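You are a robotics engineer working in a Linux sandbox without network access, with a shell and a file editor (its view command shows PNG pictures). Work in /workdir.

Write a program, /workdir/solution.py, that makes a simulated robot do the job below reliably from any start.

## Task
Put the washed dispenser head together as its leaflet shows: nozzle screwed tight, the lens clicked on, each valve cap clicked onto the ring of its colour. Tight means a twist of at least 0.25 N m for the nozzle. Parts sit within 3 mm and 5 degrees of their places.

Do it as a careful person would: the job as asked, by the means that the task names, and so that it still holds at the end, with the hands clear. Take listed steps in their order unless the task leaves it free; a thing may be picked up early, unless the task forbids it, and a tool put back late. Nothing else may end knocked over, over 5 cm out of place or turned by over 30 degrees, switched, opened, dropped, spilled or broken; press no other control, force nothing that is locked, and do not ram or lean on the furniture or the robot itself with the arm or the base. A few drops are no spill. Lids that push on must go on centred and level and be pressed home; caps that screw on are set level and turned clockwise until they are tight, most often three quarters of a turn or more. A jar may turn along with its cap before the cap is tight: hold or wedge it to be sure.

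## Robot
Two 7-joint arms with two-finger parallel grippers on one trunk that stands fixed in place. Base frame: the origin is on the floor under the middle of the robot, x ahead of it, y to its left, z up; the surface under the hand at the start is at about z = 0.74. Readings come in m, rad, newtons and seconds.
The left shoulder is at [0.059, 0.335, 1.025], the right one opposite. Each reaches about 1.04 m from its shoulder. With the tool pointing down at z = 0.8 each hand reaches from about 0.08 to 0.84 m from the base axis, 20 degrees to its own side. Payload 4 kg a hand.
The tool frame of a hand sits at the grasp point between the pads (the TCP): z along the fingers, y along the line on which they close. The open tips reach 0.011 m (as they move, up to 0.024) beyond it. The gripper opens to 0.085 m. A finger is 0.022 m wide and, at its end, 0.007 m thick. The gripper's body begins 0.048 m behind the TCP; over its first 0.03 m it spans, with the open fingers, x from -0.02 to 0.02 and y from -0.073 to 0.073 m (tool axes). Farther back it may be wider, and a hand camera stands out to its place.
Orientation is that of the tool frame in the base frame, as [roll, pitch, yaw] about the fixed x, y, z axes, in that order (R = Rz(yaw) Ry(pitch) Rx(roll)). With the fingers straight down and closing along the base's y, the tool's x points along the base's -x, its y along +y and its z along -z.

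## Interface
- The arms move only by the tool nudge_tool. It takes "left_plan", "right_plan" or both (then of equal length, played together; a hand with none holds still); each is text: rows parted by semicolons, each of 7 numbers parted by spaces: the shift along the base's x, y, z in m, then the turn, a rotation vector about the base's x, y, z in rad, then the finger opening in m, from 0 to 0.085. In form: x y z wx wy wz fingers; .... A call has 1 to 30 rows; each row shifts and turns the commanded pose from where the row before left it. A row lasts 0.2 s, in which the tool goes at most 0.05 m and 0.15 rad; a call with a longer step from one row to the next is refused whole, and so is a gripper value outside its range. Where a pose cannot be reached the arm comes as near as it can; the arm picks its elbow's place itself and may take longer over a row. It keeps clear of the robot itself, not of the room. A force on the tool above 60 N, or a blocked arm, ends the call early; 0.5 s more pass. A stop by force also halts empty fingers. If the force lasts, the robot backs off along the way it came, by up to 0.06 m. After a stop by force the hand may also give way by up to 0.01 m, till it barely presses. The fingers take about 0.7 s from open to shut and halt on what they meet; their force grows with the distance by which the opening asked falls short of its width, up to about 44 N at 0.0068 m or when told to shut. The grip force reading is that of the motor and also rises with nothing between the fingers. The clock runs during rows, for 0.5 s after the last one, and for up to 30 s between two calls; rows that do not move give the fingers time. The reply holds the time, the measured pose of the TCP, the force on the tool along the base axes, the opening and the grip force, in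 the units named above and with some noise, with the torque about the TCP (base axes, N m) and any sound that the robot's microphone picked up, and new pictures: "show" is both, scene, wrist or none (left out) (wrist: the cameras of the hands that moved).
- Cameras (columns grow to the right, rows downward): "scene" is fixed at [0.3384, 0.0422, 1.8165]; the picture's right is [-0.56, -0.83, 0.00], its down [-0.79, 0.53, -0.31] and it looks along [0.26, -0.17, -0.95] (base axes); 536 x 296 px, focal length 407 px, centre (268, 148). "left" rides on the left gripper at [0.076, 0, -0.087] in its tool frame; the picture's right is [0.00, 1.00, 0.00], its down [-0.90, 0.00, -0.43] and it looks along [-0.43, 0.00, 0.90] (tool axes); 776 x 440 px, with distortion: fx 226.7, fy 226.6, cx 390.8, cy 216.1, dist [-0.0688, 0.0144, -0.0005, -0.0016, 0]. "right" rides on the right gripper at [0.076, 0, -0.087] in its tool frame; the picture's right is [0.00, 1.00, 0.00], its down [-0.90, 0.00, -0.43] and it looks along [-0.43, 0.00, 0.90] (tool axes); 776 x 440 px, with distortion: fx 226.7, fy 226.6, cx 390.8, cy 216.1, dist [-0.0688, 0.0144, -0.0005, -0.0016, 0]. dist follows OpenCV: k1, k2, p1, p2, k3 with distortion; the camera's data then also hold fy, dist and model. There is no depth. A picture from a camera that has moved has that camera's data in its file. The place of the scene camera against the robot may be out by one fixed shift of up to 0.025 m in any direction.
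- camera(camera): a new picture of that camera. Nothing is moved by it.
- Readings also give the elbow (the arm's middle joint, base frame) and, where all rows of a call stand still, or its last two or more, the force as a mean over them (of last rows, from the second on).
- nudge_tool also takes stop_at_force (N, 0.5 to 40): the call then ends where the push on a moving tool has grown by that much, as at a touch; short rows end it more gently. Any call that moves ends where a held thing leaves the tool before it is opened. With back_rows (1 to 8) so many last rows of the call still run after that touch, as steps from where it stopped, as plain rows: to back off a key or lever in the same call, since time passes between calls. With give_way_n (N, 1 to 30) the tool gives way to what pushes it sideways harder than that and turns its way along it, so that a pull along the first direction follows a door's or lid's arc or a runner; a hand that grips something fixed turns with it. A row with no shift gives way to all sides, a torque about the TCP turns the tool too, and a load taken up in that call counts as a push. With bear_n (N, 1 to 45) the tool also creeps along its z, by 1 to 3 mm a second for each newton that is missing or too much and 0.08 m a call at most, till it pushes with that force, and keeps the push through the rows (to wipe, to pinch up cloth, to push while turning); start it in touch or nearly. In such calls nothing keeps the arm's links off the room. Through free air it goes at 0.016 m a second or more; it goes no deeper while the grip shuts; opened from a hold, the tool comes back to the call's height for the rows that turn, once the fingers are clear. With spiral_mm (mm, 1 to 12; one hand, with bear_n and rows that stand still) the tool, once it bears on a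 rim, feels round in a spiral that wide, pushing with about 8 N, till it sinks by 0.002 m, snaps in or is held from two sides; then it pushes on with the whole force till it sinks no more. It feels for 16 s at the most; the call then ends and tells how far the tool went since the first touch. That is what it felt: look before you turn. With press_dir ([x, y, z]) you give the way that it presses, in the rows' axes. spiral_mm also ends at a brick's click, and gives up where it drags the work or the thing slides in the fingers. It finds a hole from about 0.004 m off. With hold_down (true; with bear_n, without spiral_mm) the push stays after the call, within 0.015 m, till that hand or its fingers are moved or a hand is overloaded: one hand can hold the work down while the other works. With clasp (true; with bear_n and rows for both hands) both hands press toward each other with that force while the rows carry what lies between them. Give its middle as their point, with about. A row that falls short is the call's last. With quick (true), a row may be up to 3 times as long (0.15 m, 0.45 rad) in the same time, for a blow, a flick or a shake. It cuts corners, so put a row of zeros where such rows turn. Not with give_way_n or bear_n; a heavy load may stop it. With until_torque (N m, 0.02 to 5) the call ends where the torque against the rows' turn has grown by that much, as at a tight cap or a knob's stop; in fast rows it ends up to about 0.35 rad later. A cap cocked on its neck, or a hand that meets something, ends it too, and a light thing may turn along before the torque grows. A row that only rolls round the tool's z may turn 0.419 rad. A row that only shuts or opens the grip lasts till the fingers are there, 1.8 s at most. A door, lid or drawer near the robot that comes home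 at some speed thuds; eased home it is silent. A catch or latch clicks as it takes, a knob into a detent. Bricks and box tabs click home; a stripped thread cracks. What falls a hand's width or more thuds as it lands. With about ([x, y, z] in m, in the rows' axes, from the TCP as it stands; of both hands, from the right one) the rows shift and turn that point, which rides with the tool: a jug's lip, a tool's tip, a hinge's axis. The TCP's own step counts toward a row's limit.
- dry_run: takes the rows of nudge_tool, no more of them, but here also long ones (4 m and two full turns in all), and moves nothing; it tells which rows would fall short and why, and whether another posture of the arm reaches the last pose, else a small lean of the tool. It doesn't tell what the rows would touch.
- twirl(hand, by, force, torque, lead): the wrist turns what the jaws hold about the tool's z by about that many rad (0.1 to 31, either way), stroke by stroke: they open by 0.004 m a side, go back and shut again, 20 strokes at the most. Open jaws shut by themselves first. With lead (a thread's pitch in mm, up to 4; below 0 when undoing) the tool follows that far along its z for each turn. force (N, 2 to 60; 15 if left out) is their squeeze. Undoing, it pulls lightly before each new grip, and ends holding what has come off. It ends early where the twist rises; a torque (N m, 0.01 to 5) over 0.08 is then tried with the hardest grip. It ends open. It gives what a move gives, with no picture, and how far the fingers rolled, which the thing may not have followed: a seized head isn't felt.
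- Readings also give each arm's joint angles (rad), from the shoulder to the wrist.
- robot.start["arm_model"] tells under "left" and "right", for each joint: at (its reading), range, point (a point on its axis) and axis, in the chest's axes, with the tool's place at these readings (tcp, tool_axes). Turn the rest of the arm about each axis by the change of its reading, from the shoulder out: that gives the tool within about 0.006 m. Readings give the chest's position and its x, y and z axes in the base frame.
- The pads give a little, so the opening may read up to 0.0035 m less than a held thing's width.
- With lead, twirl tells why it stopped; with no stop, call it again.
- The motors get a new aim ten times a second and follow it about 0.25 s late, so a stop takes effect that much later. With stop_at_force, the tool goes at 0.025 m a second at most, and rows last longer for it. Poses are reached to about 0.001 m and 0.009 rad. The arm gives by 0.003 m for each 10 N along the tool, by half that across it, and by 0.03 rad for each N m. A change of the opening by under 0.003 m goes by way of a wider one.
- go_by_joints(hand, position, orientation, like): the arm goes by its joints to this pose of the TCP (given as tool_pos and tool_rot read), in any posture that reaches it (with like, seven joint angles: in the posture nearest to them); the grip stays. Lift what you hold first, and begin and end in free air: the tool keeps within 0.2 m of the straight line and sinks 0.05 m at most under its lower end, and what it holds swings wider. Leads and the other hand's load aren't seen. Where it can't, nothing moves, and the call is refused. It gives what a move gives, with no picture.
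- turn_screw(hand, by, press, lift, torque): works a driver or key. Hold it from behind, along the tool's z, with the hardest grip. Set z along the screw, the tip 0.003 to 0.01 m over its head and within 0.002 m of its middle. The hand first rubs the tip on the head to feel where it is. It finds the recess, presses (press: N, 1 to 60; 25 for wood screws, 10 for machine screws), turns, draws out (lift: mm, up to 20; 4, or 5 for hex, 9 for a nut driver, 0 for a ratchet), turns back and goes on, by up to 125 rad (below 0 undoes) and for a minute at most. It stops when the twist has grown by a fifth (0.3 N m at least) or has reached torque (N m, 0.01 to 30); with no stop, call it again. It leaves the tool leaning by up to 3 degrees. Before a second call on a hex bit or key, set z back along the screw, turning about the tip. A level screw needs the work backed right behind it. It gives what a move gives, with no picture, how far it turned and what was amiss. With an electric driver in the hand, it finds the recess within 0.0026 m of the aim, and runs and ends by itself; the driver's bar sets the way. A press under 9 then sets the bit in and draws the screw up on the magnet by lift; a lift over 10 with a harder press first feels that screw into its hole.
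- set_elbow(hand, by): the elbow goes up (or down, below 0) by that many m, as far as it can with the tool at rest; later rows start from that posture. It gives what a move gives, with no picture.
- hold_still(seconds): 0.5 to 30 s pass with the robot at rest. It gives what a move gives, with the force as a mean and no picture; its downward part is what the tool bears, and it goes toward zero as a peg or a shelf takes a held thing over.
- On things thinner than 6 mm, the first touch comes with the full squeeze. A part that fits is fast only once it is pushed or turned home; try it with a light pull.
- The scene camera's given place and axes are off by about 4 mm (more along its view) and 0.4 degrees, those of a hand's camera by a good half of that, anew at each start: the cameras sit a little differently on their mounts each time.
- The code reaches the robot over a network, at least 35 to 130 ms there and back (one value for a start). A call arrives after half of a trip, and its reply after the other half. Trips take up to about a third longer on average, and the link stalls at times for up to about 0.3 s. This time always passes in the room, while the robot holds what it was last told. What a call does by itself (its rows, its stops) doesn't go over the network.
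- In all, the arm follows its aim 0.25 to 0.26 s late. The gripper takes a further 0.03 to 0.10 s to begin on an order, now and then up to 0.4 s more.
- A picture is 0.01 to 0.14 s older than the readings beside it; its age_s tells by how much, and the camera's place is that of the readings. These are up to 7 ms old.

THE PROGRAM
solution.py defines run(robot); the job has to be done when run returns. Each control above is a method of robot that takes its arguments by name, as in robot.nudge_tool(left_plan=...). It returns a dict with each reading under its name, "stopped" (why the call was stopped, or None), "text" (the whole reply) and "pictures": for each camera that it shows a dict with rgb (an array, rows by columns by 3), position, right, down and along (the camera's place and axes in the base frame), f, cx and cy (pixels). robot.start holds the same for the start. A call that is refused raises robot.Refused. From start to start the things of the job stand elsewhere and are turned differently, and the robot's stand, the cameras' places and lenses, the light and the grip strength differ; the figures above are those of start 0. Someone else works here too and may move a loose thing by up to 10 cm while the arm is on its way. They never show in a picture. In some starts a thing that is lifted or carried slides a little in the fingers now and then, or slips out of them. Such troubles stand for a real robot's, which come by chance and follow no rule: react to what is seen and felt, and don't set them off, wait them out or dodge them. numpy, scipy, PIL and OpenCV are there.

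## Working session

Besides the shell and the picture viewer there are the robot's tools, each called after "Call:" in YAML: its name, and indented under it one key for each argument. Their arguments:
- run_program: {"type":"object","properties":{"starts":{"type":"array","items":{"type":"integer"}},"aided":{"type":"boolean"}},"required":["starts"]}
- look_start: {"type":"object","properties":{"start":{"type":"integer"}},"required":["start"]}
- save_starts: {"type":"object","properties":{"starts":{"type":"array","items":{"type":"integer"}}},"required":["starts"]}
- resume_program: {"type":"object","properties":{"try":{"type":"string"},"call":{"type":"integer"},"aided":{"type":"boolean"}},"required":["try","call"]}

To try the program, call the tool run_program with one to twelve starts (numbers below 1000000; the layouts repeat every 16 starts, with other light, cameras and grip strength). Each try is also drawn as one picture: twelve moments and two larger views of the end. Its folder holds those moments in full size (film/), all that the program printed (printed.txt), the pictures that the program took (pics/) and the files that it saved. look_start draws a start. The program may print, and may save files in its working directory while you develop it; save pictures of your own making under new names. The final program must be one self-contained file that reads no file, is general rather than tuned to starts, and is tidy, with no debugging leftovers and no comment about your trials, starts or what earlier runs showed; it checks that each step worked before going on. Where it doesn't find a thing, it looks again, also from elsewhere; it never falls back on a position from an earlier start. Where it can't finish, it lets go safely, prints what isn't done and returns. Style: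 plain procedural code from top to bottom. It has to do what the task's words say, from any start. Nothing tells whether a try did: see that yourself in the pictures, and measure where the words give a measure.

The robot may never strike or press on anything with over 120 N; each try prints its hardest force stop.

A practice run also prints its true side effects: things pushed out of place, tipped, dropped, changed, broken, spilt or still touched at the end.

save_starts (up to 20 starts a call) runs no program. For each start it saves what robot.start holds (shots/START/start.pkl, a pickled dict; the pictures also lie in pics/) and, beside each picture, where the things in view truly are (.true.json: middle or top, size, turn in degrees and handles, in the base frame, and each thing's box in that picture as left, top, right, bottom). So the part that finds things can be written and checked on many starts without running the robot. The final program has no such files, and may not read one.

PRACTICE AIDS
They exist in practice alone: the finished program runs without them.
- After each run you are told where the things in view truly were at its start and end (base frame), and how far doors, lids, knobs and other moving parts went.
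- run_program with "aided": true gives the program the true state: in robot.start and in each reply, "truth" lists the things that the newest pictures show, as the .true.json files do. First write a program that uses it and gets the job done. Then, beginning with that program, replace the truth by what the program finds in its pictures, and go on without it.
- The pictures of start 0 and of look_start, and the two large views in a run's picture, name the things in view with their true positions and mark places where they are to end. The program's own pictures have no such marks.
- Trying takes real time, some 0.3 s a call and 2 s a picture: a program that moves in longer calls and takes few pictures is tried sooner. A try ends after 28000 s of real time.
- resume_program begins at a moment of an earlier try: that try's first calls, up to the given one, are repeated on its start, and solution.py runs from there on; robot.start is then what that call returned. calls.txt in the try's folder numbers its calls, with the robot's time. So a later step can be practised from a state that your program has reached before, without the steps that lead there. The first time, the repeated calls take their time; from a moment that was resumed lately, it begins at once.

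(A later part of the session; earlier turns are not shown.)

Call:
run_program:
  starts: [19,22,29,31,32,33,34,37,41,43,44,46]
  aided: true

```text
start 19: the program ran to its end; ended at 787 s after 384 calls; force stops 0; side effects: none; picture: runs/013_start19/film.png
truly, at the start (base frame, m): valve sleeve middle [0.464, 0.01, 0.76], turned 168.0 degrees; valve piston middle [0.523, 0.243, 0.764], turned 61.0 degrees; valve sleeve middle [0.776, 0.103, 0.76], turned 101.0 degrees; valve piston middle [0.618, 0.354, 0.764], turned -167.0 degrees; valve sleeve middle [0.762, 0.169, 0.76], turned 5.0 degrees; valve piston middle [0.782, -0.005, 0.764], turned -134.0 degrees; valve sleeve middle [0.584, -0.205, 0.76], turned 12.0 degrees; valve piston middle [0.77, -0.066, 0.764], turned 39.0 degrees; nozzle gasket middle [0.658, -0.255, 0.752], turned 77.0 degrees; diffuser middle [0.456, -0.057, 0.753], turned -178.0 degrees; yellow valve cap middle [0.493, -0.363, 0.756], turned -180.0 degrees; blue valve cap middle [0.477, -0.273, 0.756], turned -138.0 degrees; orange valve cap middle [0.662, -0.37, 0.756], turned -133.0 degrees; red valve cap middle [0.732, -0.343, 0.756], turned -41.0 degrees; nozzle middle [0.764, -0.213, 0.772], turned 69.0 degrees; pilot lens middle [0.542, -0.137, 0.751], turned 26.0 degrees
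truly, at the end (base frame, m): valve sleeve middle [0.593, -0.058, 0.789], turned 91.0 degrees; valve piston middle [0.67, -0.058, 0.797], turned 128.0 degrees; valve piston middle [0.593, -0.058, 0.797], turned -162.0 degrees; valve sleeve middle [0.594, 0.019, 0.789], turned 3.0 degrees; valve piston middle [0.782, -0.005, 0.764], turned -134.0 degrees; valve sleeve middle [0.67, -0.058, 0.789], turned 12.0 degrees; valve piston middle [0.594, 0.018, 0.797], turned -6.0 degrees; nozzle gasket middle [0.632, -0.02, 0.797], turned 76.0 degrees; yellow valve cap middle [0.493, -0.363, 0.756], turned -180.0 degrees; blue valve cap middle [0.477, -0.273, 0.756], turned -138.0 degrees; orange valve cap middle [0.662, -0.37, 0.756], turned -133.0 degrees; red valve cap middle [0.732, -0.343, 0.756], turned -41.0 degrees; nozzle middle [0.632, -0.02, 0.832], turned 60.0 degrees; pilot lens middle [0.542, -0.137, 0.751], turned 26.0 degrees; yellow syrup line middle [0.603, 0.566, 0.744]; carrier sled middle [0.602, -0.64, 0.761], turned -90.0 degrees
piston: the hand could not reach its aim
piston: the hand could not reach its aim
piston: the hand could not reach its aim
piston: the hand could not reach its aim
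piston: the hand could not reach its aim
piston: the hand could not reach its aim
piston: the hand could not reach its aim
piston: the hand could not reach its aim
piston: the hand could not reach its aim
piston: the hand could not reach its aim
piston: the hand could not reach its aim
piston: the hand could not reach its aim
piston: the hand could not reach its aim
piston: the hand could not reach its aim
piston: the hand could not reach its aim
piston: the hand could not reach its aim
piston: the hand could not reach its aim
piston: the hand could not reach its aim
piston: the hand could not reach its aim
piston: the hand could not reach its aim
piston: the hand could not reach its aim
piston: the hand could not reach its aim
piston: the hand could not reach its aim
piston: the hand could not reach its aim
piston: the hand could not reach its aim
piston: the hand could not reach its aim
piston: the hand could not reach its aim
piston: the hand could not reach its aim
piston: the hand could not reach its aim
piston: the hand could not reach its aim
Not done: piston (blue), cap (orange), cap (red), cap (yellow), cap (blue), lens (post)

start 22: the program ran to its end; ended at 1141 s after 550 calls; force stops 0; side effects: none; picture: runs/013_start22/film.png
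truly, at the start (base frame, m): valve sleeve middle [0.541, 0.274, 0.76], turned -171.0 degrees; valve piston middle [0.483, 0.431, 0.764], turned -2.0 degrees; valve sleeve middle [0.377, 0.156, 0.76], turned 101.0 degrees; valve piston middle [0.704, 0.257, 0.764], turned 101.0 degrees; valve sleeve middle [0.524, 0.47, 0.76], turned -83.0 degrees; valve piston middle [0.794, 0.377, 0.764], turned -156.0 degrees; valve sleeve middle [0.501, 0.283, 0.76], turned 112.0 degrees; valve piston middle [0.675, -0.03, 0.764], turned 58.0 degrees; nozzle gasket middle [0.528, -0.087, 0.752], turned 120.0 degrees; diffuser middle [0.523, -0.219, 0.753], turned 168.0 degrees; yellow valve cap middle [0.69, -0.162, 0.756], turned -9.0 degrees; blue valve cap middle [0.685, -0.094, 0.756], turned -19.0 degrees; orange valve cap middle [0.421, -0.077, 0.756], turned 7.0 degrees; red valve cap middle [0.451, -0.257, 0.756], turned 104.0 degrees; nozzle middle [0.399, 0.033, 0.772], turned -58.0 degrees; pilot lens middle [0.682, -0.286, 0.751], turned -55.0 degrees
truly, at the end (base frame, m): valve sleeve middle [0.62, 0.168, 0.789], turned -87.0 degrees; valve piston middle [0.62, 0.169, 0.797], turned -115.0 degrees; diffuser middle [0.582, 0.13, 0.81], turned 171.0 degrees; yellow valve cap middle [0.544, 0.168, 0.811], turned -8.0 degrees; blue valve cap middle [0.62, 0.168, 0.811], turned -79.0 degrees; orange valve cap middle [0.62, 0.092, 0.811], turned 8.0 degrees; red valve cap middle [0.544, 0.092, 0.811], turned 103.0 degrees; nozzle middle [0.582, 0.13, 0.832], turned -71.0 degrees; pilot lens middle [0.521, 0.13, 0.806], turned -48.0 degrees; carrier sled middle [0.552, -0.49, 0.761], turned -90.0 degrees; piston rack middle [0.627, 0.395, 0.752], turned -90.0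 degrees
lens: the fingers did not close on it
The dispenser head is together.

start 29: the program ran to its end; ended at 835 s after 378 calls; force stops 0; side effects: none; picture: runs/013_start29/film.png
truly, at the start (base frame, m): valve sleeve middle [0.5, 0.046, 0.76], turned 44.0 degrees; valve piston middle [0.597, 0.132, 0.764], turned -179.0 degrees; valve sleeve middle [0.547, 0.208, 0.76], turned -27.0 degrees; valve piston middle [0.505, 0.367, 0.764], turned 105.0 degrees; valve sleeve middle [0.581, -0.151, 0.76], turned -86.0 degrees; valve piston middle [0.763, 0.135, 0.764], turned -119.0 degrees; valve sleeve middle [0.785, 0.178, 0.76], turned -162.0 degrees; valve piston middle [0.793, 0.018, 0.764], turned -170.0 degrees; nozzle gasket middle [0.567, -0.257, 0.752], turned 94.0 degrees; diffuser middle [0.457, -0.027, 0.753], turned 23.0 degrees; yellow valve cap middle [0.37, -0.27, 0.756], turned 54.0 degrees; blue valve cap middle [0.649, -0.292, 0.756], turned -140.0 degrees; orange valve cap middle [0.421, -0.135, 0.756], turned 131.0 degrees; red valve cap middle [0.479, -0.219, 0.756], turned 91.0 degrees; nozzle middle [0.763, -0.241, 0.772], turned -154.0 degrees; pilot lens middle [0.627, -0.342, 0.751], turned -37.0 degrees
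truly, at the end (base frame, m): valve sleeve middle [0.594, -0.058, 0.789], turned -36.0 degrees; valve piston middle [0.669, -0.058, 0.797], turned -119.0 degrees; valve sleeve middle [0.594, 0.018, 0.789], turned -19.0 degrees; valve piston middle [0.594, -0.058, 0.797], turned 109.0 degrees; valve sleeve middle [0.669, -0.058, 0.789], turned -89.0 degrees; valve piston middle [0.594, 0.018, 0.797], turned -126.0 degrees; valve sleeve middle [0.67, 0.018, 0.789], turned 150.0 degrees; valve piston middle [0.793, 0.018, 0.764], turned -170.0 degrees; diffuser middle [0.632, -0.021, 0.81], turned 23.0 degrees; yellow valve cap middle [0.37, -0.27, 0.756], turned 54.0 degrees; blue valve cap middle [0.649, -0.292, 0.756], turned -140.0 degrees; orange valve cap middle [0.421, -0.135, 0.756], turned 131.0 degrees; red valve cap middle [0.479, -0.219, 0.756], turned 91.0 degrees; nozzle middle [0.632, -0.02, 0.832], turned -177.0 degrees; pilot lens middle [0.627, -0.342, 0.751], turned -37.0 degrees; yellow syrup line middle [0.603, 0.566, 0.744]
piston: the hand could not reach its aim
piston: the hand could not reach its aim
piston: the hand could not reach its aim
piston: the hand could not reach its aim
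piston: the hand could not reach its aim
piston: the hand could not reach its aim
piston: the hand could not reach its aim
piston: the hand could not reach its aim
piston: the hand could not reach its aim
piston: the hand could not reach its aim
piston: the hand could not reach its aim
piston: the hand could not reach its aim
piston: the hand could not reach its aim
piston: the hand could not reach its aim
piston: the hand could not reach its aim
piston: the hand could not reach its aim
piston: the hand could not reach its aim
piston: the hand could not reach its aim
piston: the hand could not reach its aim
piston: the hand could not reach its aim
piston: the hand could not reach its aim
piston: the hand could not reach its aim
piston: the hand could not reach its aim
piston: the hand could not reach its aim
piston: the hand could not reach its aim
piston: the hand could not reach its aim
piston: the hand could not reach its aim
piston: the hand could not reach its aim
piston: the hand could not reach its aim
piston: the hand could not reach its aim
Not done: piston (blue), cap (orange), cap (red), cap (yellow), cap (blue), lens (post)

start 31: the program ran to its end; ended at 1025 s after 582 calls; force stops 0; side effects: none; picture: runs/013_start31/film.png
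truly, at the start (base frame, m): valve sleeve middle [0.501, 0.347, 0.76], turned 4.0 degrees; valve piston middle [0.688, 0.286, 0.764], turned -73.0 degrees; valve sleeve middle [0.42, 0.058, 0.76], turned 31.0 degrees; valve piston middle [0.671, 0.128, 0.764], turned -97.0 degrees; valve sleeve middle [0.743, 0.242, 0.76], turned -154.0 degrees; valve piston middle [0.526, 0.236, 0.764], turned 20.0 degrees; valve sleeve middle [0.455, 0.152, 0.76], turned 21.0 degrees; valve piston middle [0.704, 0.363, 0.764], turned -77.0 degrees; nozzle gasket middle [0.598, -0.215, 0.752], turned 101.0 degrees; diffuser middle [0.341, -0.163, 0.753], turned -133.0 degrees; yellow valve cap middle [0.438, 0.004, 0.756], turned 106.0 degrees; blue valve cap middle [0.752, -0.209, 0.756], turned 121.0 degrees; orange valve cap middle [0.461, -0.174, 0.756], turned 14.0 degrees; red valve cap middle [0.696, -0.31, 0.756], turned 164.0 degrees; nozzle middle [0.708, -0.079, 0.772], turned 61.0 degrees; pilot lens middle [0.59, -0.328, 0.751], turned -123.0 degrees
truly, at the end (base frame, m): valve sleeve middle [0.62, -0.008, 0.789], turned 27.0 degrees; valve piston middle [0.621, -0.008, 0.797], turned -43.0 degrees; valve sleeve middle [0.621, 0.069, 0.789], turned -152.0 degrees; valve piston middle [0.544, -0.008, 0.797], turned 17.0 degrees; valve sleeve middle [0.544, -0.008, 0.789], turned -54.0 degrees; valve piston middle [0.621, 0.068, 0.797], turned -74.0 degrees; nozzle gasket middle [0.582, 0.03, 0.797], turned 106.0 degrees; yellow valve cap middle [0.544, 0.068, 0.811], turned 107.0 degrees; blue valve cap middle [0.62, 0.068, 0.811], turned 111.0 degrees; orange valve cap middle [0.62, -0.008, 0.811], turned 94.0 degrees; red valve cap middle [0.544, -0.008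, 0.811], turned 164.0 degrees; nozzle middle [0.582, 0.03, 0.832], turned 53.0 degrees; pilot lens middle [0.521, 0.03, 0.806], turned -109.0 degrees; carrier sled middle [0.552, -0.59, 0.761], turned -90.0 degrees; yellow syrup line middle [0.553, 0.616, 0.744]; yellow connector middle [0.658, 0.574, 0.748], turned 90.0 degrees
piston: it has slid in the fingers
piston: it has slid in the fingers
lens: it has slid in the fingers
The dispenser head is together.

start 32: the program ran to its end; ended at 1271 s after 686 calls; force stops 0; side effects: none; picture: runs/013_start32/film.png
truly, at the start (base frame, m): valve sleeve middle [0.776, 0.214, 0.76], turned 22.0 degrees; valve piston middle [0.453, 0.018, 0.764], turned 163.0 degrees; valve sleeve middle [0.442, -0.093, 0.76], turned 19.0 degrees; valve piston middle [0.721, 0.167, 0.764], turned 95.0 degrees; valve sleeve middle [0.785, 0.303, 0.76], turned 180.0 degrees; valve piston middle [0.71, 0.033, 0.764], turned 120.0 degrees; valve sleeve middle [0.564, 0.105, 0.76], turned -26.0 degrees; valve piston middle [0.56, -0.173, 0.764], turned 115.0 degrees; nozzle gasket middle [0.705, -0.264, 0.752], turned 59.0 degrees; diffuser middle [0.632, -0.183, 0.753], turned -59.0 degrees; yellow valve cap middle [0.415, -0.475, 0.756], turned 26.0 degrees; blue valve cap middle [0.599, -0.398, 0.756], turned -115.0 degrees; orange valve cap middle [0.585, -0.458, 0.756], turned -90.0 degrees; red valve cap middle [0.584, -0.509, 0.756], turned 106.0 degrees; nozzle middle [0.509, -0.298, 0.772], turned 25.0 degrees; pilot lens middle [0.448, -0.189, 0.751], turned -20.0 degrees
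truly, at the end (base frame, m): valve sleeve middle [0.544, -0.032, 0.789], turned -3.0 degrees; valve piston middle [0.545, -0.031, 0.797], turned 98.0 degrees; valve sleeve middle [0.62, -0.031, 0.789], turned 87.0 degrees; valve piston middle [0.62, -0.032, 0.797], turned -174.0 degrees; diffuser middle [0.583, -0.07, 0.81], turned -57.0 degrees; yellow valve cap middle [0.544, -0.032, 0.811], turned 180.0 degrees; blue valve cap middle [0.62, -0.032, 0.811], turned -116.0 degrees; orange valve cap middle [0.62, -0.108, 0.811], turned -81.0 degrees; red valve cap middle [0.544, -0.108, 0.811], turned 36.0 degrees; nozzle middle [0.582, -0.07, 0.832], turned 25.0 degrees; pilot lens middle [0.521, -0.07, 0.806], turned -18.0 degrees; yellow syrup line middle [0.553, 0.516, 0.744]; carrier sled middle [0.552, -0.69, 0.761], turned -90.0 degrees; yellow connector middle [0.658, 0.558, 0.748], turned 90.0 degrees; yellow connector middle [0.658, 0.474, 0.748], turned 90.0 degrees
diffuser: it has slid in the fingers
nozzle: stopped in row 8 (right hand): the held thing left the tool
piston: it has slid in the fingers
cap: stopped in row 15 (right hand): the held thing left the tool
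cap: it does not go into its seat
The dispenser head is together.

start 33: the program ran to its end; ended at 928 s after 521 calls; force stops 0; side effects: none; picture: runs/013_start33/film.png
truly, at the start (base frame, m): valve sleeve middle [0.404, 0.213, 0.76], turned 88.0 degrees; valve piston middle [0.384, 0.052, 0.764], turned 122.0 degrees; valve sleeve middle [0.662, 0.16, 0.76], turned -49.0 degrees; valve piston middle [0.33, 0.115, 0.764], turned 23.0 degrees; valve sleeve middle [0.715, 0.325, 0.76], turned -149.0 degrees; valve piston middle [0.552, 0.294, 0.764], turned -32.0 degrees; valve sleeve middle [0.714, 0.056, 0.76], turned -90.0 degrees; valve piston middle [0.412, 0.132, 0.764], turned -51.0 degrees; nozzle gasket middle [0.571, -0.166, 0.752], turned 100.0 degrees; diffuser middle [0.425, -0.019, 0.753], turned -131.0 degrees; yellow valve cap middle [0.402, -0.242, 0.756], turned 121.0 degrees; blue valve cap middle [0.435, -0.182, 0.756], turned 146.0 degrees; orange valve cap middle [0.721, -0.07, 0.756], turned 29.0 degrees; red valve cap middle [0.53, -0.394, 0.756], turned 143.0 degrees; nozzle middle [0.705, -0.211, 0.772], turned 100.0 degrees; pilot lens middle [0.649, -0.262, 0.751], turned 100.0 degrees
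truly, at the end (base frame, m): valve piston middle [0.621, 0.068, 0.797], turned -29.0 degrees; valve sleeve middle [0.62, 0.068, 0.789], turned -175.0 degrees; diffuser middle [0.582, 0.03, 0.81], turned -133.0 degrees; yellow valve cap middle [0.544, 0.068, 0.811], turned 120.0 degrees; blue valve cap middle [0.62, 0.068, 0.811], turned 146.0 degrees; orange valve cap middle [0.62, -0.008, 0.811], turned 114.0 degrees; red valve cap middle [0.544, -0.008, 0.811], turned 63.0 degrees; nozzle middle [0.582, 0.03, 0.832], turned 91.0 degrees; carrier sled middle [0.552, -0.59, 0.761], turned -90.0 degrees; yellow syrup line middle [0.553, 0.616, 0.744]; yellow connector middle [0.658, 0.574, 0.748], turned 90.0 degrees
The dispenser head is together.

start 34: the program ran to its end; ended at 1095 s after 538 calls; force stops 0; side effects: none; picture: runs/013_start34/film.png
truly, at the start (base frame, m): valve sleeve middle [0.568, 0.323, 0.76], turned -176.0 degrees; valve piston middle [0.416, 0.056, 0.764], turned -151.0 degrees; valve sleeve middle [0.719, 0.06, 0.76], turned 52.0 degrees; valve piston middle [0.55, 0.263, 0.764], turned 155.0 degrees; valve sleeve middle [0.528, 0.143, 0.76], turned 55.0 degrees; valve piston middle [0.691, 0.147, 0.764], turned 23.0 degrees; valve sleeve middle [0.502, 0.192, 0.76], turned 117.0 degrees; valve piston middle [0.312, 0.085, 0.764], turned -128.0 degrees; nozzle gasket middle [0.494, -0.202, 0.752], turned 72.0 degrees; diffuser middle [0.735, -0.275, 0.753], turned 30.0 degrees; yellow valve cap middle [0.581, -0.338, 0.756], turned 154.0 degrees; blue valve cap middle [0.425, -0.388, 0.756], turned -72.0 degrees; orange valve cap middle [0.631, -0.158, 0.756], turned 54.0 degrees; red valve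 cap middle [0.448, -0.07, 0.756], turned -22.0 degrees; nozzle middle [0.377, -0.216, 0.772], turned 52.0 degrees; pilot lens middle [0.679, -0.192, 0.751], turned 92.0 degrees
truly, at the end (base frame, m): valve sleeve middle [0.544, 0.018, 0.789], turned -89.0 degrees; valve piston middle [0.62, -0.059, 0.797], turned -148.0 degrees; valve sleeve middle [0.62, 0.018, 0.789], turned -37.0 degrees; valve piston middle [0.621, 0.018, 0.797], turned 150.0 degrees; valve sleeve middle [0.62, -0.058, 0.789], turned 55.0 degrees; valve piston middle [0.544, 0.019, 0.797], turned 35.0 degrees; valve sleeve middle [0.544, -0.058, 0.789], turned 34.0 degrees; valve piston middle [0.544, -0.057, 0.797], turned 145.0 degrees; diffuser middle [0.582, -0.02, 0.81], turned 27.0 degrees; yellow valve cap middle [0.544, 0.018, 0.811], turned 141.0 degrees; blue valve cap middle [0.62, 0.018, 0.811], turned -151.0 degrees; orange valve cap middle [0.62, -0.058, 0.811], turned 55.0 degrees; red valve cap middle [0.544, -0.058, 0.811], turned -113.0 degrees; nozzle middle [0.582, -0.02, 0.832], turned 41.0 degrees; pilot lens middle [0.521, -0.02, 0.806], turned 93.0 degrees; yellow syrup line middle [0.553, 0.566, 0.744]
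cap: it is not where it was seen
The dispenser head is together.

start 37: the program did not end by itself; ended at 115 s after 54 calls; force stops 0; side effects: none; picture: runs/013_start37/film.png
truly, at the start (base frame, m): valve sleeve middle [0.678, 0.339, 0.76], turned -63.0 degrees; valve piston middle [0.421, 0.438, 0.764], turned 47.0 degrees; valve sleeve middle [0.569, 0.307, 0.76], turned -137.0 degrees; valve piston middle [0.672, 0.285, 0.764], turned 165.0 degrees; valve sleeve middle [0.749, 0.461, 0.76], turned 169.0 degrees; valve piston middle [0.523, 0.46, 0.764], turned 98.0 degrees; valve sleeve middle [0.643, 0.557, 0.76], turned -85.0 degrees; valve piston middle [0.452, 0.114, 0.764], turned -1.0 degrees; nozzle gasket middle [0.481, -0.08, 0.752], turned 120.0 degrees; diffuser middle [0.704, 0.046, 0.753], turned -15.0 degrees; yellow valve cap middle [0.644, -0.031, 0.756], turned -173.0 degrees; blue valve cap middle [0.423, -0.171, 0.756], turned 60.0 degrees; orange valve cap middle [0.569, -0.222, 0.756], turned -81.0 degrees; red valve cap middle [0.677, -0.088, 0.756], turned -113.0 degrees; nozzle middle [0.675, -0.163, 0.772], turned -100.0 degrees; pilot lens middle [0.713, -0.012, 0.751], turned 138.0 degrees
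truly, at the end (base frame, m): valve sleeve middle [0.678, 0.339, 0.76], turned -63.0 degrees; valve piston middle [0.421, 0.438, 0.764], turned 47.0 degrees; valve sleeve middle [0.569, 0.307, 0.76], turned -137.0 degrees; valve piston middle [0.672, 0.285, 0.764], turned 165.0 degrees; valve sleeve middle [0.749, 0.461, 0.76], turned 169.0 degrees; valve piston middle [0.523, 0.46, 0.764], turned 98.0 degrees; valve sleeve middle [0.643, 0.557, 0.76], turned -85.0 degrees; valve piston middle [0.452, 0.114, 0.764], turned -1.0 degrees; nozzle gasket middle [0.481, -0.08, 0.752], turned 120.0 degrees; diffuser middle [0.704, 0.046, 0.753], turned -15.0 degrees; yellow valve cap middle [0.644, -0.031, 0.756], turned -173.0 degrees; blue valve cap middle [0.423, -0.171, 0.756], turned 60.0 degrees; orange valve cap middle [0.569, -0.222, 0.756], turned -81.0 degrees; red valve cap middle [0.677, -0.088, 0.756], turned -113.0 degrees; nozzle middle [0.675, -0.163, 0.772], turned -100.0 degrees; pilot lens middle [0.713, -0.012, 0.751], turned 138.0 degrees

start 41: the program ran to its end; ended at 965 s after 539 calls; force stops 0; side effects: none; picture: runs/013_start41/film.png
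truly, at the start (base frame, m): valve sleeve middle [0.507, 0.15, 0.76], turned 61.0 degrees; valve piston middle [0.76, 0.364, 0.764], turned -165.0 degrees; valve sleeve middle [0.52, 0.299, 0.76], turned -50.0 degrees; valve piston middle [0.626, 0.294, 0.764], turned 93.0 degrees; valve sleeve middle [0.475, 0.043, 0.76], turned -113.0 degrees; valve piston middle [0.784, 0.421, 0.764], turned -4.0 degrees; valve sleeve middle [0.758, 0.143, 0.76], turned -74.0 degrees; valve piston middle [0.618, 0.329, 0.764], turned 174.0 degrees; nozzle gasket middle [0.715, -0.179, 0.752], turned 118.0 degrees; diffuser middle [0.653, -0.071, 0.753], turned -160.0 degrees; yellow valve cap middle [0.808, -0.286, 0.756], turned -107.0 degrees; blue valve cap middle [0.775, 0.028, 0.756], turned -91.0 degrees; orange valve cap middle [0.478, -0.003, 0.756], turned -24.0 degrees; red valve cap middle [0.48, -0.21, 0.756], turned 8.0 degrees; nozzle middle [0.711, -0.417, 0.772], turned -45.0 degrees; pilot lens middle [0.699, -0.112, 0.751], turned 155.0 degrees
truly, at the end (base frame, m): valve piston middle [0.671, 0.068, 0.797], turned 28.0 degrees; valve sleeve middle [0.671, 0.068, 0.789], turned -157.0 degrees; diffuser middle [0.632, 0.03, 0.81], turned -161.0 degrees; yellow valve cap middle [0.594, 0.068, 0.811], turned -147.0 degrees; blue valve cap middle [0.67, 0.068, 0.811], turned 178.0 degrees; orange valve cap middle [0.67, -0.008, 0.811], turned -24.0 degrees; red valve cap middle [0.594, -0.008, 0.811], turned 8.0 degrees; nozzle middle [0.632, 0.03, 0.832], turned -56.0 degrees; pilot lens middle [0.571, 0.03, 0.806], turned 155.0 degrees; carrier sled middle [0.602, -0.59, 0.761], turned -90.0 degrees; yellow syrup line middle [0.603, 0.616, 0.744]
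sleeve: it has slid in the fingers
The dispenser head is together.

start 43: the program ran to its end; ended at 1411 s after 695 calls; force stops 0; side effects: none; picture: runs/013_start43/film.png
truly, at the start (base frame, m): valve sleeve middle [0.694, 0.389, 0.76], turned 53.0 degrees; valve piston middle [0.433, 0.136, 0.764], turned -151.0 degrees; valve sleeve middle [0.342, 0.26, 0.76], turned 129.0 degrees; valve piston middle [0.607, 0.213, 0.764], turned 170.0 degrees; valve sleeve middle [0.624, 0.449, 0.76], turned -136.0 degrees; valve piston middle [0.522, 0.223, 0.764], turned 22.0 degrees; valve sleeve middle [0.721, 0.278, 0.76], turned 16.0 degrees; valve piston middle [0.549, 0.31, 0.747], turned 76.0 degrees; nozzle gasket middle [0.589, -0.158, 0.752], turned 116.0 degrees; diffuser middle [0.67, -0.084, 0.753], turned 85.0 degrees; yellow valve cap middle [0.555, -0.077, 0.756], turned -124.0 degrees; blue valve cap middle [0.431, 0.075, 0.756], turned 164.0 degrees; orange valve cap middle [0.658, -0.218, 0.756], turned -10.0 degrees; red valve cap middle [0.695, -0.026, 0.756], turned -18.0 degrees; nozzle middle [0.483, -0.157, 0.772], turned -44.0 degrees; pilot lens middle [0.692, -0.288, 0.751], turned 26.0 degrees
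truly, at the end (base frame, m): valve sleeve middle [0.544, 0.118, 0.789], turned 135.0 degrees; valve piston middle [0.544, 0.043, 0.797], turned -151.0 degrees; valve piston middle [0.619, 0.042, 0.797], turned -104.0 degrees; valve sleeve middle [0.62, 0.119, 0.789], turned -157.0 degrees; valve piston middle [0.544, 0.118, 0.797], turned 93.0 degrees; valve sleeve middle [0.544, 0.042, 0.789], turned 18.0 degrees; valve piston middle [0.42, 0.158, 0.747], turned 73.0 degrees; nozzle gasket middle [0.582, 0.08, 0.797], turned 112.0 degrees; diffuser middle [0.581, 0.08, 0.81], turned 85.0 degrees; yellow valve cap middle [0.555, -0.077, 0.756], turned -124.0 degrees; blue valve cap middle [0.431, 0.075, 0.756], turned 164.0 degrees; orange valve cap middle [0.658, -0.218, 0.756], turned -10.0 degrees; red valve cap middle [0.695, -0.026, 0.756], turned -18.0 degrees; nozzle middle [0.582, 0.08, 0.832], turned -49.0 degrees; pilot lens middle [0.692, -0.288, 0.751], turned 26.0 degrees; carrier sled middle [0.552, -0.54, 0.761], turned -90.0 degrees
nozzle: it has slid in the fingers
piston: the fingers met something on the way down
piston: the fingers met something on the way down
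piston: neither hand can take it
piston: neither hand can take it
piston: it is not where it was seen
piston: it is not where it was seen
piston: neither hand can take it
piston: the fingers met something on the way down
piston: it is not where it was seen
piston: neither hand can take it
piston: it is not where it was seen
piston: it is not where it was seen
piston: it is not where it was seen
piston: neither hand can take it
piston: the hand could not reach its aim
Not done: piston (blue), cap (orange), cap (red), cap (yellow), cap (blue), lens (post)

start 44: the program ran to its end; ended at 1037 s after 521 calls; force stops 0; side effects: none; picture: runs/013_start44/film.png
truly, at the start (base frame, m): valve sleeve middle [0.476, 0.342, 0.76], turned 167.0 degrees; valve piston middle [0.419, 0.078, 0.764], turned -50.0 degrees; valve sleeve middle [0.688, 0.268, 0.76], turned -158.0 degrees; valve piston middle [0.472, 0.254, 0.764], turned 82.0 degrees; valve sleeve middle [0.474, -0.006, 0.76], turned 70.0 degrees; valve piston middle [0.421, 0.119, 0.764], turned 168.0 degrees; valve sleeve middle [0.422, -0.05, 0.76], turned -55.0 degrees; valve piston middle [0.461, 0.106, 0.764], turned 85.0 degrees; nozzle gasket middle [0.539, -0.151, 0.752], turned 121.0 degrees; diffuser middle [0.737, -0.389, 0.753], turned 46.0 degrees; yellow valve cap middle [0.614, -0.143, 0.756], turned 149.0 degrees; blue valve cap middle [0.685, -0.208, 0.756], turned 145.0 degrees; orange valve cap middle [0.349, -0.036, 0.756], turned -35.0 degrees; red valve cap middle [0.361, -0.202, 0.756], turned 99.0 degrees; nozzle middle [0.703, -0.117, 0.772], turned 42.0 degrees; pilot lens middle [0.686, -0.27, 0.751], turned -54.0 degrees
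truly, at the end (base frame, m): valve sleeve middle [0.544, 0.068, 0.789], turned 170.0 degrees; valve piston middle [0.544, -0.007, 0.797], turned 86.0 degrees; valve sleeve middle [0.544, -0.008, 0.789], turned -56.0 degrees; valve piston middle [0.544, 0.069, 0.797], turned -172.0 degrees; nozzle gasket middle [0.583, 0.03, 0.797], turned 125.0 degrees; yellow valve cap middle [0.544, 0.068, 0.811], turned 149.0 degrees; blue valve cap middle [0.62, 0.068, 0.811], turned 55.0 degrees; orange valve cap middle [0.62, -0.008, 0.811], turned 47.0 degrees; red valve cap middle [0.544, -0.008, 0.811], turned 98.0 degrees; nozzle middle [0.582, 0.03, 0.832], turned 33.0 degrees; pilot lens middle [0.521, 0.03, 0.806], turned -44.0 degrees; carrier sled middle [0.552, -0.59, 0.761], turned -90.0 degrees; yellow syrup line middle [0.553, 0.616, 0.744]; yellow connector middle [0.658, 0.574, 0.748], turned 90.0 degrees
The dispenser head is together.

start 46: the program ran to its end; ended at 998 s after 566 calls; force stops 0; side effects: none; picture: runs/013_start46/film.png
truly, at the start (base frame, m): valve sleeve middle [0.418, 0.105, 0.76], turned -9.0 degrees; valve piston middle [0.531, 0.195, 0.764], turned -83.0 degrees; valve sleeve middle [0.396, 0.192, 0.76], turned -92.0 degrees; valve piston middle [0.645, 0.398, 0.764], turned -82.0 degrees; valve sleeve middle [0.472, 0.225, 0.76], turned 152.0 degrees; valve piston middle [0.736, 0.393, 0.764], turned 30.0 degrees; valve sleeve middle [0.689, 0.091, 0.76], turned -166.0 degrees; valve piston middle [0.571, 0.15, 0.764], turned 153.0 degrees; nozzle gasket middle [0.576, -0.187, 0.752], turned 74.0 degrees; diffuser middle [0.442, -0.231, 0.753], turned -73.0 degrees; yellow valve cap middle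 [0.636, -0.487, 0.756], turned 17.0 degrees; blue valve cap middle [0.392, -0.474, 0.756], turned -70.0 degrees; orange valve cap middle [0.345, -0.367, 0.756], turned -58.0 degrees; red valve cap middle [0.344, -0.256, 0.756], turned -144.0 degrees; nozzle middle [0.401, -0.141, 0.772], turned 142.0 degrees; pilot lens middle [0.679, -0.338, 0.751], turned 151.0 degrees
truly, at the end (base frame, m): valve piston middle [0.544, -0.058, 0.797], turned -80.0 degrees; valve sleeve middle [0.544, -0.058, 0.789], turned 176.0 degrees; valve piston middle [0.544, 0.017, 0.797], turned 3.0 degrees; valve sleeve middle [0.544, 0.018, 0.789], turned 136.0 degrees; nozzle gasket middle [0.582, -0.02, 0.797], turned 75.0 degrees; yellow valve cap middle [0.544, 0.018, 0.811], turned 18.0 degrees; blue valve cap middle [0.62, 0.018, 0.811], turned -143.0 degrees; orange valve cap middle [0.62, -0.058, 0.811], turned -63.0 degrees; red valve cap middle [0.544, -0.058, 0.811], turned -144.0 degrees; nozzle middle [0.582, -0.02, 0.832], turned 133.0 degrees; pilot lens middle [0.521, -0.02, 0.806], turned 164.0 degrees; yellow syrup line middle [0.553, 0.566, 0.744]; carrier sled middle [0.552, -0.64, 0.761], turned -90.0 degrees; yellow connector middle [0.658, 0.524, 0.748], turned 90.0 degrees; yellow connector middle [0.658, 0.608, 0.748], turned 90.0 degrees
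piston: it has slid in the fingers
lens: it has slid in the fingers
The dispenser head is together.
```

```bash
cd /workdir/dev; ls; ls ../runs | tail -30; wc -l *.py | tail -50
```

```text
base.py
build.py
data.py
geo.py
lib.py
main.py
motion.py
old
parts.py
plan.py
rec.py
show.py
summ.py
t1.py
t10.py
t11.py
t12.py
t13.py
t14.py
t15.py
t16.py
t17.py
t18.py
t19.py
t2.py
t20.py
t21.py
t22.py
t23.py
t24.py
t25.py
t26.py
t27.py
t28.py
t29.py
t3.py
t30.py
t31.py
t32.py
t33.py
t4.py
t5.py
t6.py
t7.py
t8.py
t9.py
vision.py
x0.pkl
009_start11
009_start2
010_start1
011_start0
011_start11
011_start2
012_start19
012_start20
012_start21
012_start22
012_start23
012_start24
012_start25
012_start26
012_start28
012_start29
012_start30
012_start31
013_start19
013_start22
013_start29
013_start31
013_start32
013_start33
013_start34
013_start37
013_start41
013_start43
013_start44
013_start46
    67 base.py
     9 build.py
    23 data.py
    43 geo.py
    53 lib.py
   404 main.py
   179 motion.py
   267 parts.py
   190 plan.py
    38 rec.py
    17 show.py
    18 summ.py
     7 t1.py
    15 t10.py
    18 t11.py
    16 t12.py
    13 t13.py
    19 t14.py
    14 t15.py
    16 t16.py
    20 t17.py
    16 t18.py
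     6 t19.py
    28 t2.py
    15 t20.py
    20 t21.py
     8 t22.py
    12 t23.py
    11 t24.py
    14 t25.py
    23 t26.py
    22 t27.py
    13 t28.py
    13 t29.py
    13 t3.py
    16 t30.py
    12 t31.py
    21 t32.py
     8 t33.py
    18 t4.py
    13 t5.py
    17 t6.py
    40 t7.py
    19 t8.py
    21 t9.py
   191 vision.py
  2036 total
```

```bash
cd /workdir/dev; cat motion.py
```

```text
"""Puts the washed dispenser head together in the order of its leaflet.

A hand's pose is an array (x, y, z, yaw, lean): the fingers close across the heading yaw and lean forward along it.
A part is a dict with its kind, its colour, its middle and its axis, which points from its foot to its top.
A step that goes wrong raises RuntimeError; the part is then put down or looked for, and tried again.
"""
import cv2
import numpy as np
from scipy import ndimage
from scipy.optimize import least_squares
from scipy.spatial.transform import Rotation

HANDS = ("left", "right")
SIDE = {"left": 1.0, "right": -1.0}
UP = np.array([0.0, 0.0, 1.0])
STILL = np.zeros(6)
WIDE_OPEN = 0.085
CAMERA_OFFSET = 0.076
WRIST_TO_TCP = 0.3095
PAD_HALF_WIDTH = 0.011
PARKED_JOINTS = [-1.3, 0.4, -0.9, 2.1, 0.4, 0.9, 1.8]
state = {}


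# ---------------------------------------------------------------- moving the hands

def heading(angle):
    return np.stack([np.cos(angle), np.sin(angle), np.zeros_like(angle)], -1)


def unwind(angle, near):
    return near + (angle - near + np.pi) % (2 * np.pi) - np.pi


def attitude(yaw, lean):
    """The tool's axes as the columns of a matrix."""
    ahead, cosine, sine = heading(yaw), np.cos(lean)[..., None], np.sin(lean)[..., None]
    return np.stack([-cosine * ahead - sine * UP, np.cross(UP, ahead), sine * ahead - cosine * UP], -1)


def poses_from(positions, yaws, lean):
    return np.stack(np.broadcast_arrays(*np.moveaxis(positions, -1, 0), yaws, lean), -1)


def at_height(pose, z):
    return np.r_[pose[:2], z, pose[3:]]


def tip_reach(opening):
    """How far the finger tips reach beyond the TCP."""
    return np.sqrt(0.0575 ** 2 - (0.037 - (0.0854 - opening) / 2) ** 2) - 0.0334


def tip_drop(opening, lean):
    """How far the lowest corner of the finger tips lies below the TCP."""
    return tip_reach(opening) * np.cos(lean) + PAD_HALF_WIDTH * np.abs(np.sin(lean))


def reading(hand, name):
    return np.array(state["reply"][f"{hand}_{name}"], float)


def tool_frame(hand):
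    return reading(hand, "tool_pos"), Rotation.from_euler("xyz", reading(hand, "tool_rot")).as_matrix()


def middle_yaw(hand, positions):
    """The yaw at which the wrist is in the middle of its range."""
    offset = positions - state["shoulder"][hand]
    return np.arctan2(offset[..., 1], offset[..., 0]) + SIDE[hand] * 2.8


def pose_of(hand):
    position, axes = tool_frame(hand)
    rough = middle_yaw(hand, position - WRIST_TO_TCP * axes[:, 2]) - SIDE[hand] * reading(hand, "joint angles")[6]
    yaw = unwind(np.arctan2(-axes[0, 1], axes[1, 1]), rough)
    return np.r_[position, yaw, np.arctan2(axes[:, 2] @ heading(yaw), -axes[2, 2])]


def rows_text(hand, steps):
    return "; ".join(" ".join(f"{value:.5f}" for value in (*step, state["opening"][hand])) for step in steps)


def nudge(hand, steps, **options):
    reply = state["reply"] = state["robot"].nudge_tool(**{f"{hand}_plan": rows_text(hand, steps)}, **options)
    state["clicked"] |= "snap" in reply["text"]
    return reply


def play(hand, steps, **options):
    """Runs the steps, and tells whether a touch that was asked for ended them."""
    for first in range(0, len(steps), 30):
        reply = nudge(hand, steps[first:first + 30], **options)
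        if reply["stopped"] and "as was asked" in reply["stopped"]:
            return True
        if reply["stopped"] or "out of reach" in reply["text"]:
            raise RuntimeError(reply["stopped"] or "the hand could not reach its aim")
    return False


def steps_through(hand, poses, stride=0.045, twist=0.14):
    """Steps that lead from where the hand is through the poses."""
    here, axes, steps = pose_of(hand), tool_frame(hand)[1], []
    for goal in poses:
        change = goal - here
        count = max(1, np.ceil(np.linalg.norm(change[:3]) / stride), np.ceil(np.linalg.norm(change[3:]) / twist))
        for share in np.arange(1, count + 1) / count:
            following = attitude(*(here + share * change)[3:])
            steps.append(np.r_[change[:3] / count, Rotation.from_matrix(following @ axes.T).as_rotvec()])
            axes = following
        here = goal
    return steps


def move(hand, *poses):
    play(hand, steps_through(hand, poses, twist=0.13))


def set_fingers(hand, opening):
    state["opening"][hand] = opening
    play(hand, [STILL])


def lower(hand, z, force=4.0, gently=0.0):
    """Lowers the TCP to the height z, slowly over the last stretch, and tells whether a touch stopped it."""
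    way = reading(hand, "tool_pos")[2] - z
    steps = []
    for length, stride in ((way - gently, 0.04), (min(gently, way), 0.002)):
        count = int(np.ceil(length / stride))
        steps += [np.r_[-UP * length / count, 0, 0, 0] for _ in range(count)]
    return play(hand, steps, stop_at_force=force)


def centre_over(hand, held_point, target, sink=0.0):
    """Sinks a little, or until a touch, while a point that rides with the tool is kept above a target.

    The corrections grow ever smaller, which evens out the play of the joints.
    """
    for share in 1 / np.arange(2, 7):
        position, axes = tool_frame(hand)
        if play(hand, [np.r_[share * (target - position - axes @ held_point)[:2], -sink / 5, 0, 0, 0]], stop_at_force=5.0):
            return


def cruise_height(position):
    """The height of the TCP at which the hand and its load pass over everything."""
    distance = 0.0 if state["head"] is None else np.linalg.norm(position[..., :2] - state["head"][:2], axis=-1)
    return state["table"] + np.interp(distance, (0.16, 0.26), (0.185, 0.135))


def route(start, goal):
    """Poses that lead up, across and down to the goal; long ways and turns keep back from what stands behind the head."""
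    corners = [start, goal]
    if state["head"] is not None and abs(goal[1] - start[1]) + 0.1 * np.abs(goal[3:] - start[3:]).sum() > 0.1:
        corners[1:1] = [np.r_[min(pose[0], state["head"][0] + 0.07), pose[1:]] for pose in corners]
    poses = [start]
    for first, second in zip(corners, corners[1:]):
        if np.abs(second - first).max() > 1e-6:
            poses += list(np.linspace(first, second, 2 + int(np.linalg.norm((second - first)[:2]) / 0.09))[1:])
    return [at_height(pose, max(pose[2], cruise_height(pose))) for pose in poses]


def park(hand):
    """Takes a hand out of the way, and its arm back into an easy posture."""
    here = pose_of(hand)
    if here[2] < state["table"] + 0.24:
        move(hand, *route(here, np.r_[min(here[0], 0.45), here[1], state["table"] + 0.26, here[3], 0.0]))
    yaw = SIDE[hand] * 1.6
    state["reply"] = state["robot"].go_by_joints(
        hand=hand, position=[0.32, SIDE[hand] * 0.52, state["table"] + 0.28],
        orientation=list(Rotation.from_matrix(attitude(yaw, 0.0)).as_euler("xyz")), like=PARKED_JOINTS)


def travel(hand, goal):
    """Takes a hand to cruise height above a pose, after parking the other one."""
    if state["hand"] not in (None, hand):
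        park(state["hand"])
    state["hand"] = hand
    move(hand, *route(pose_of(hand), goal))
```

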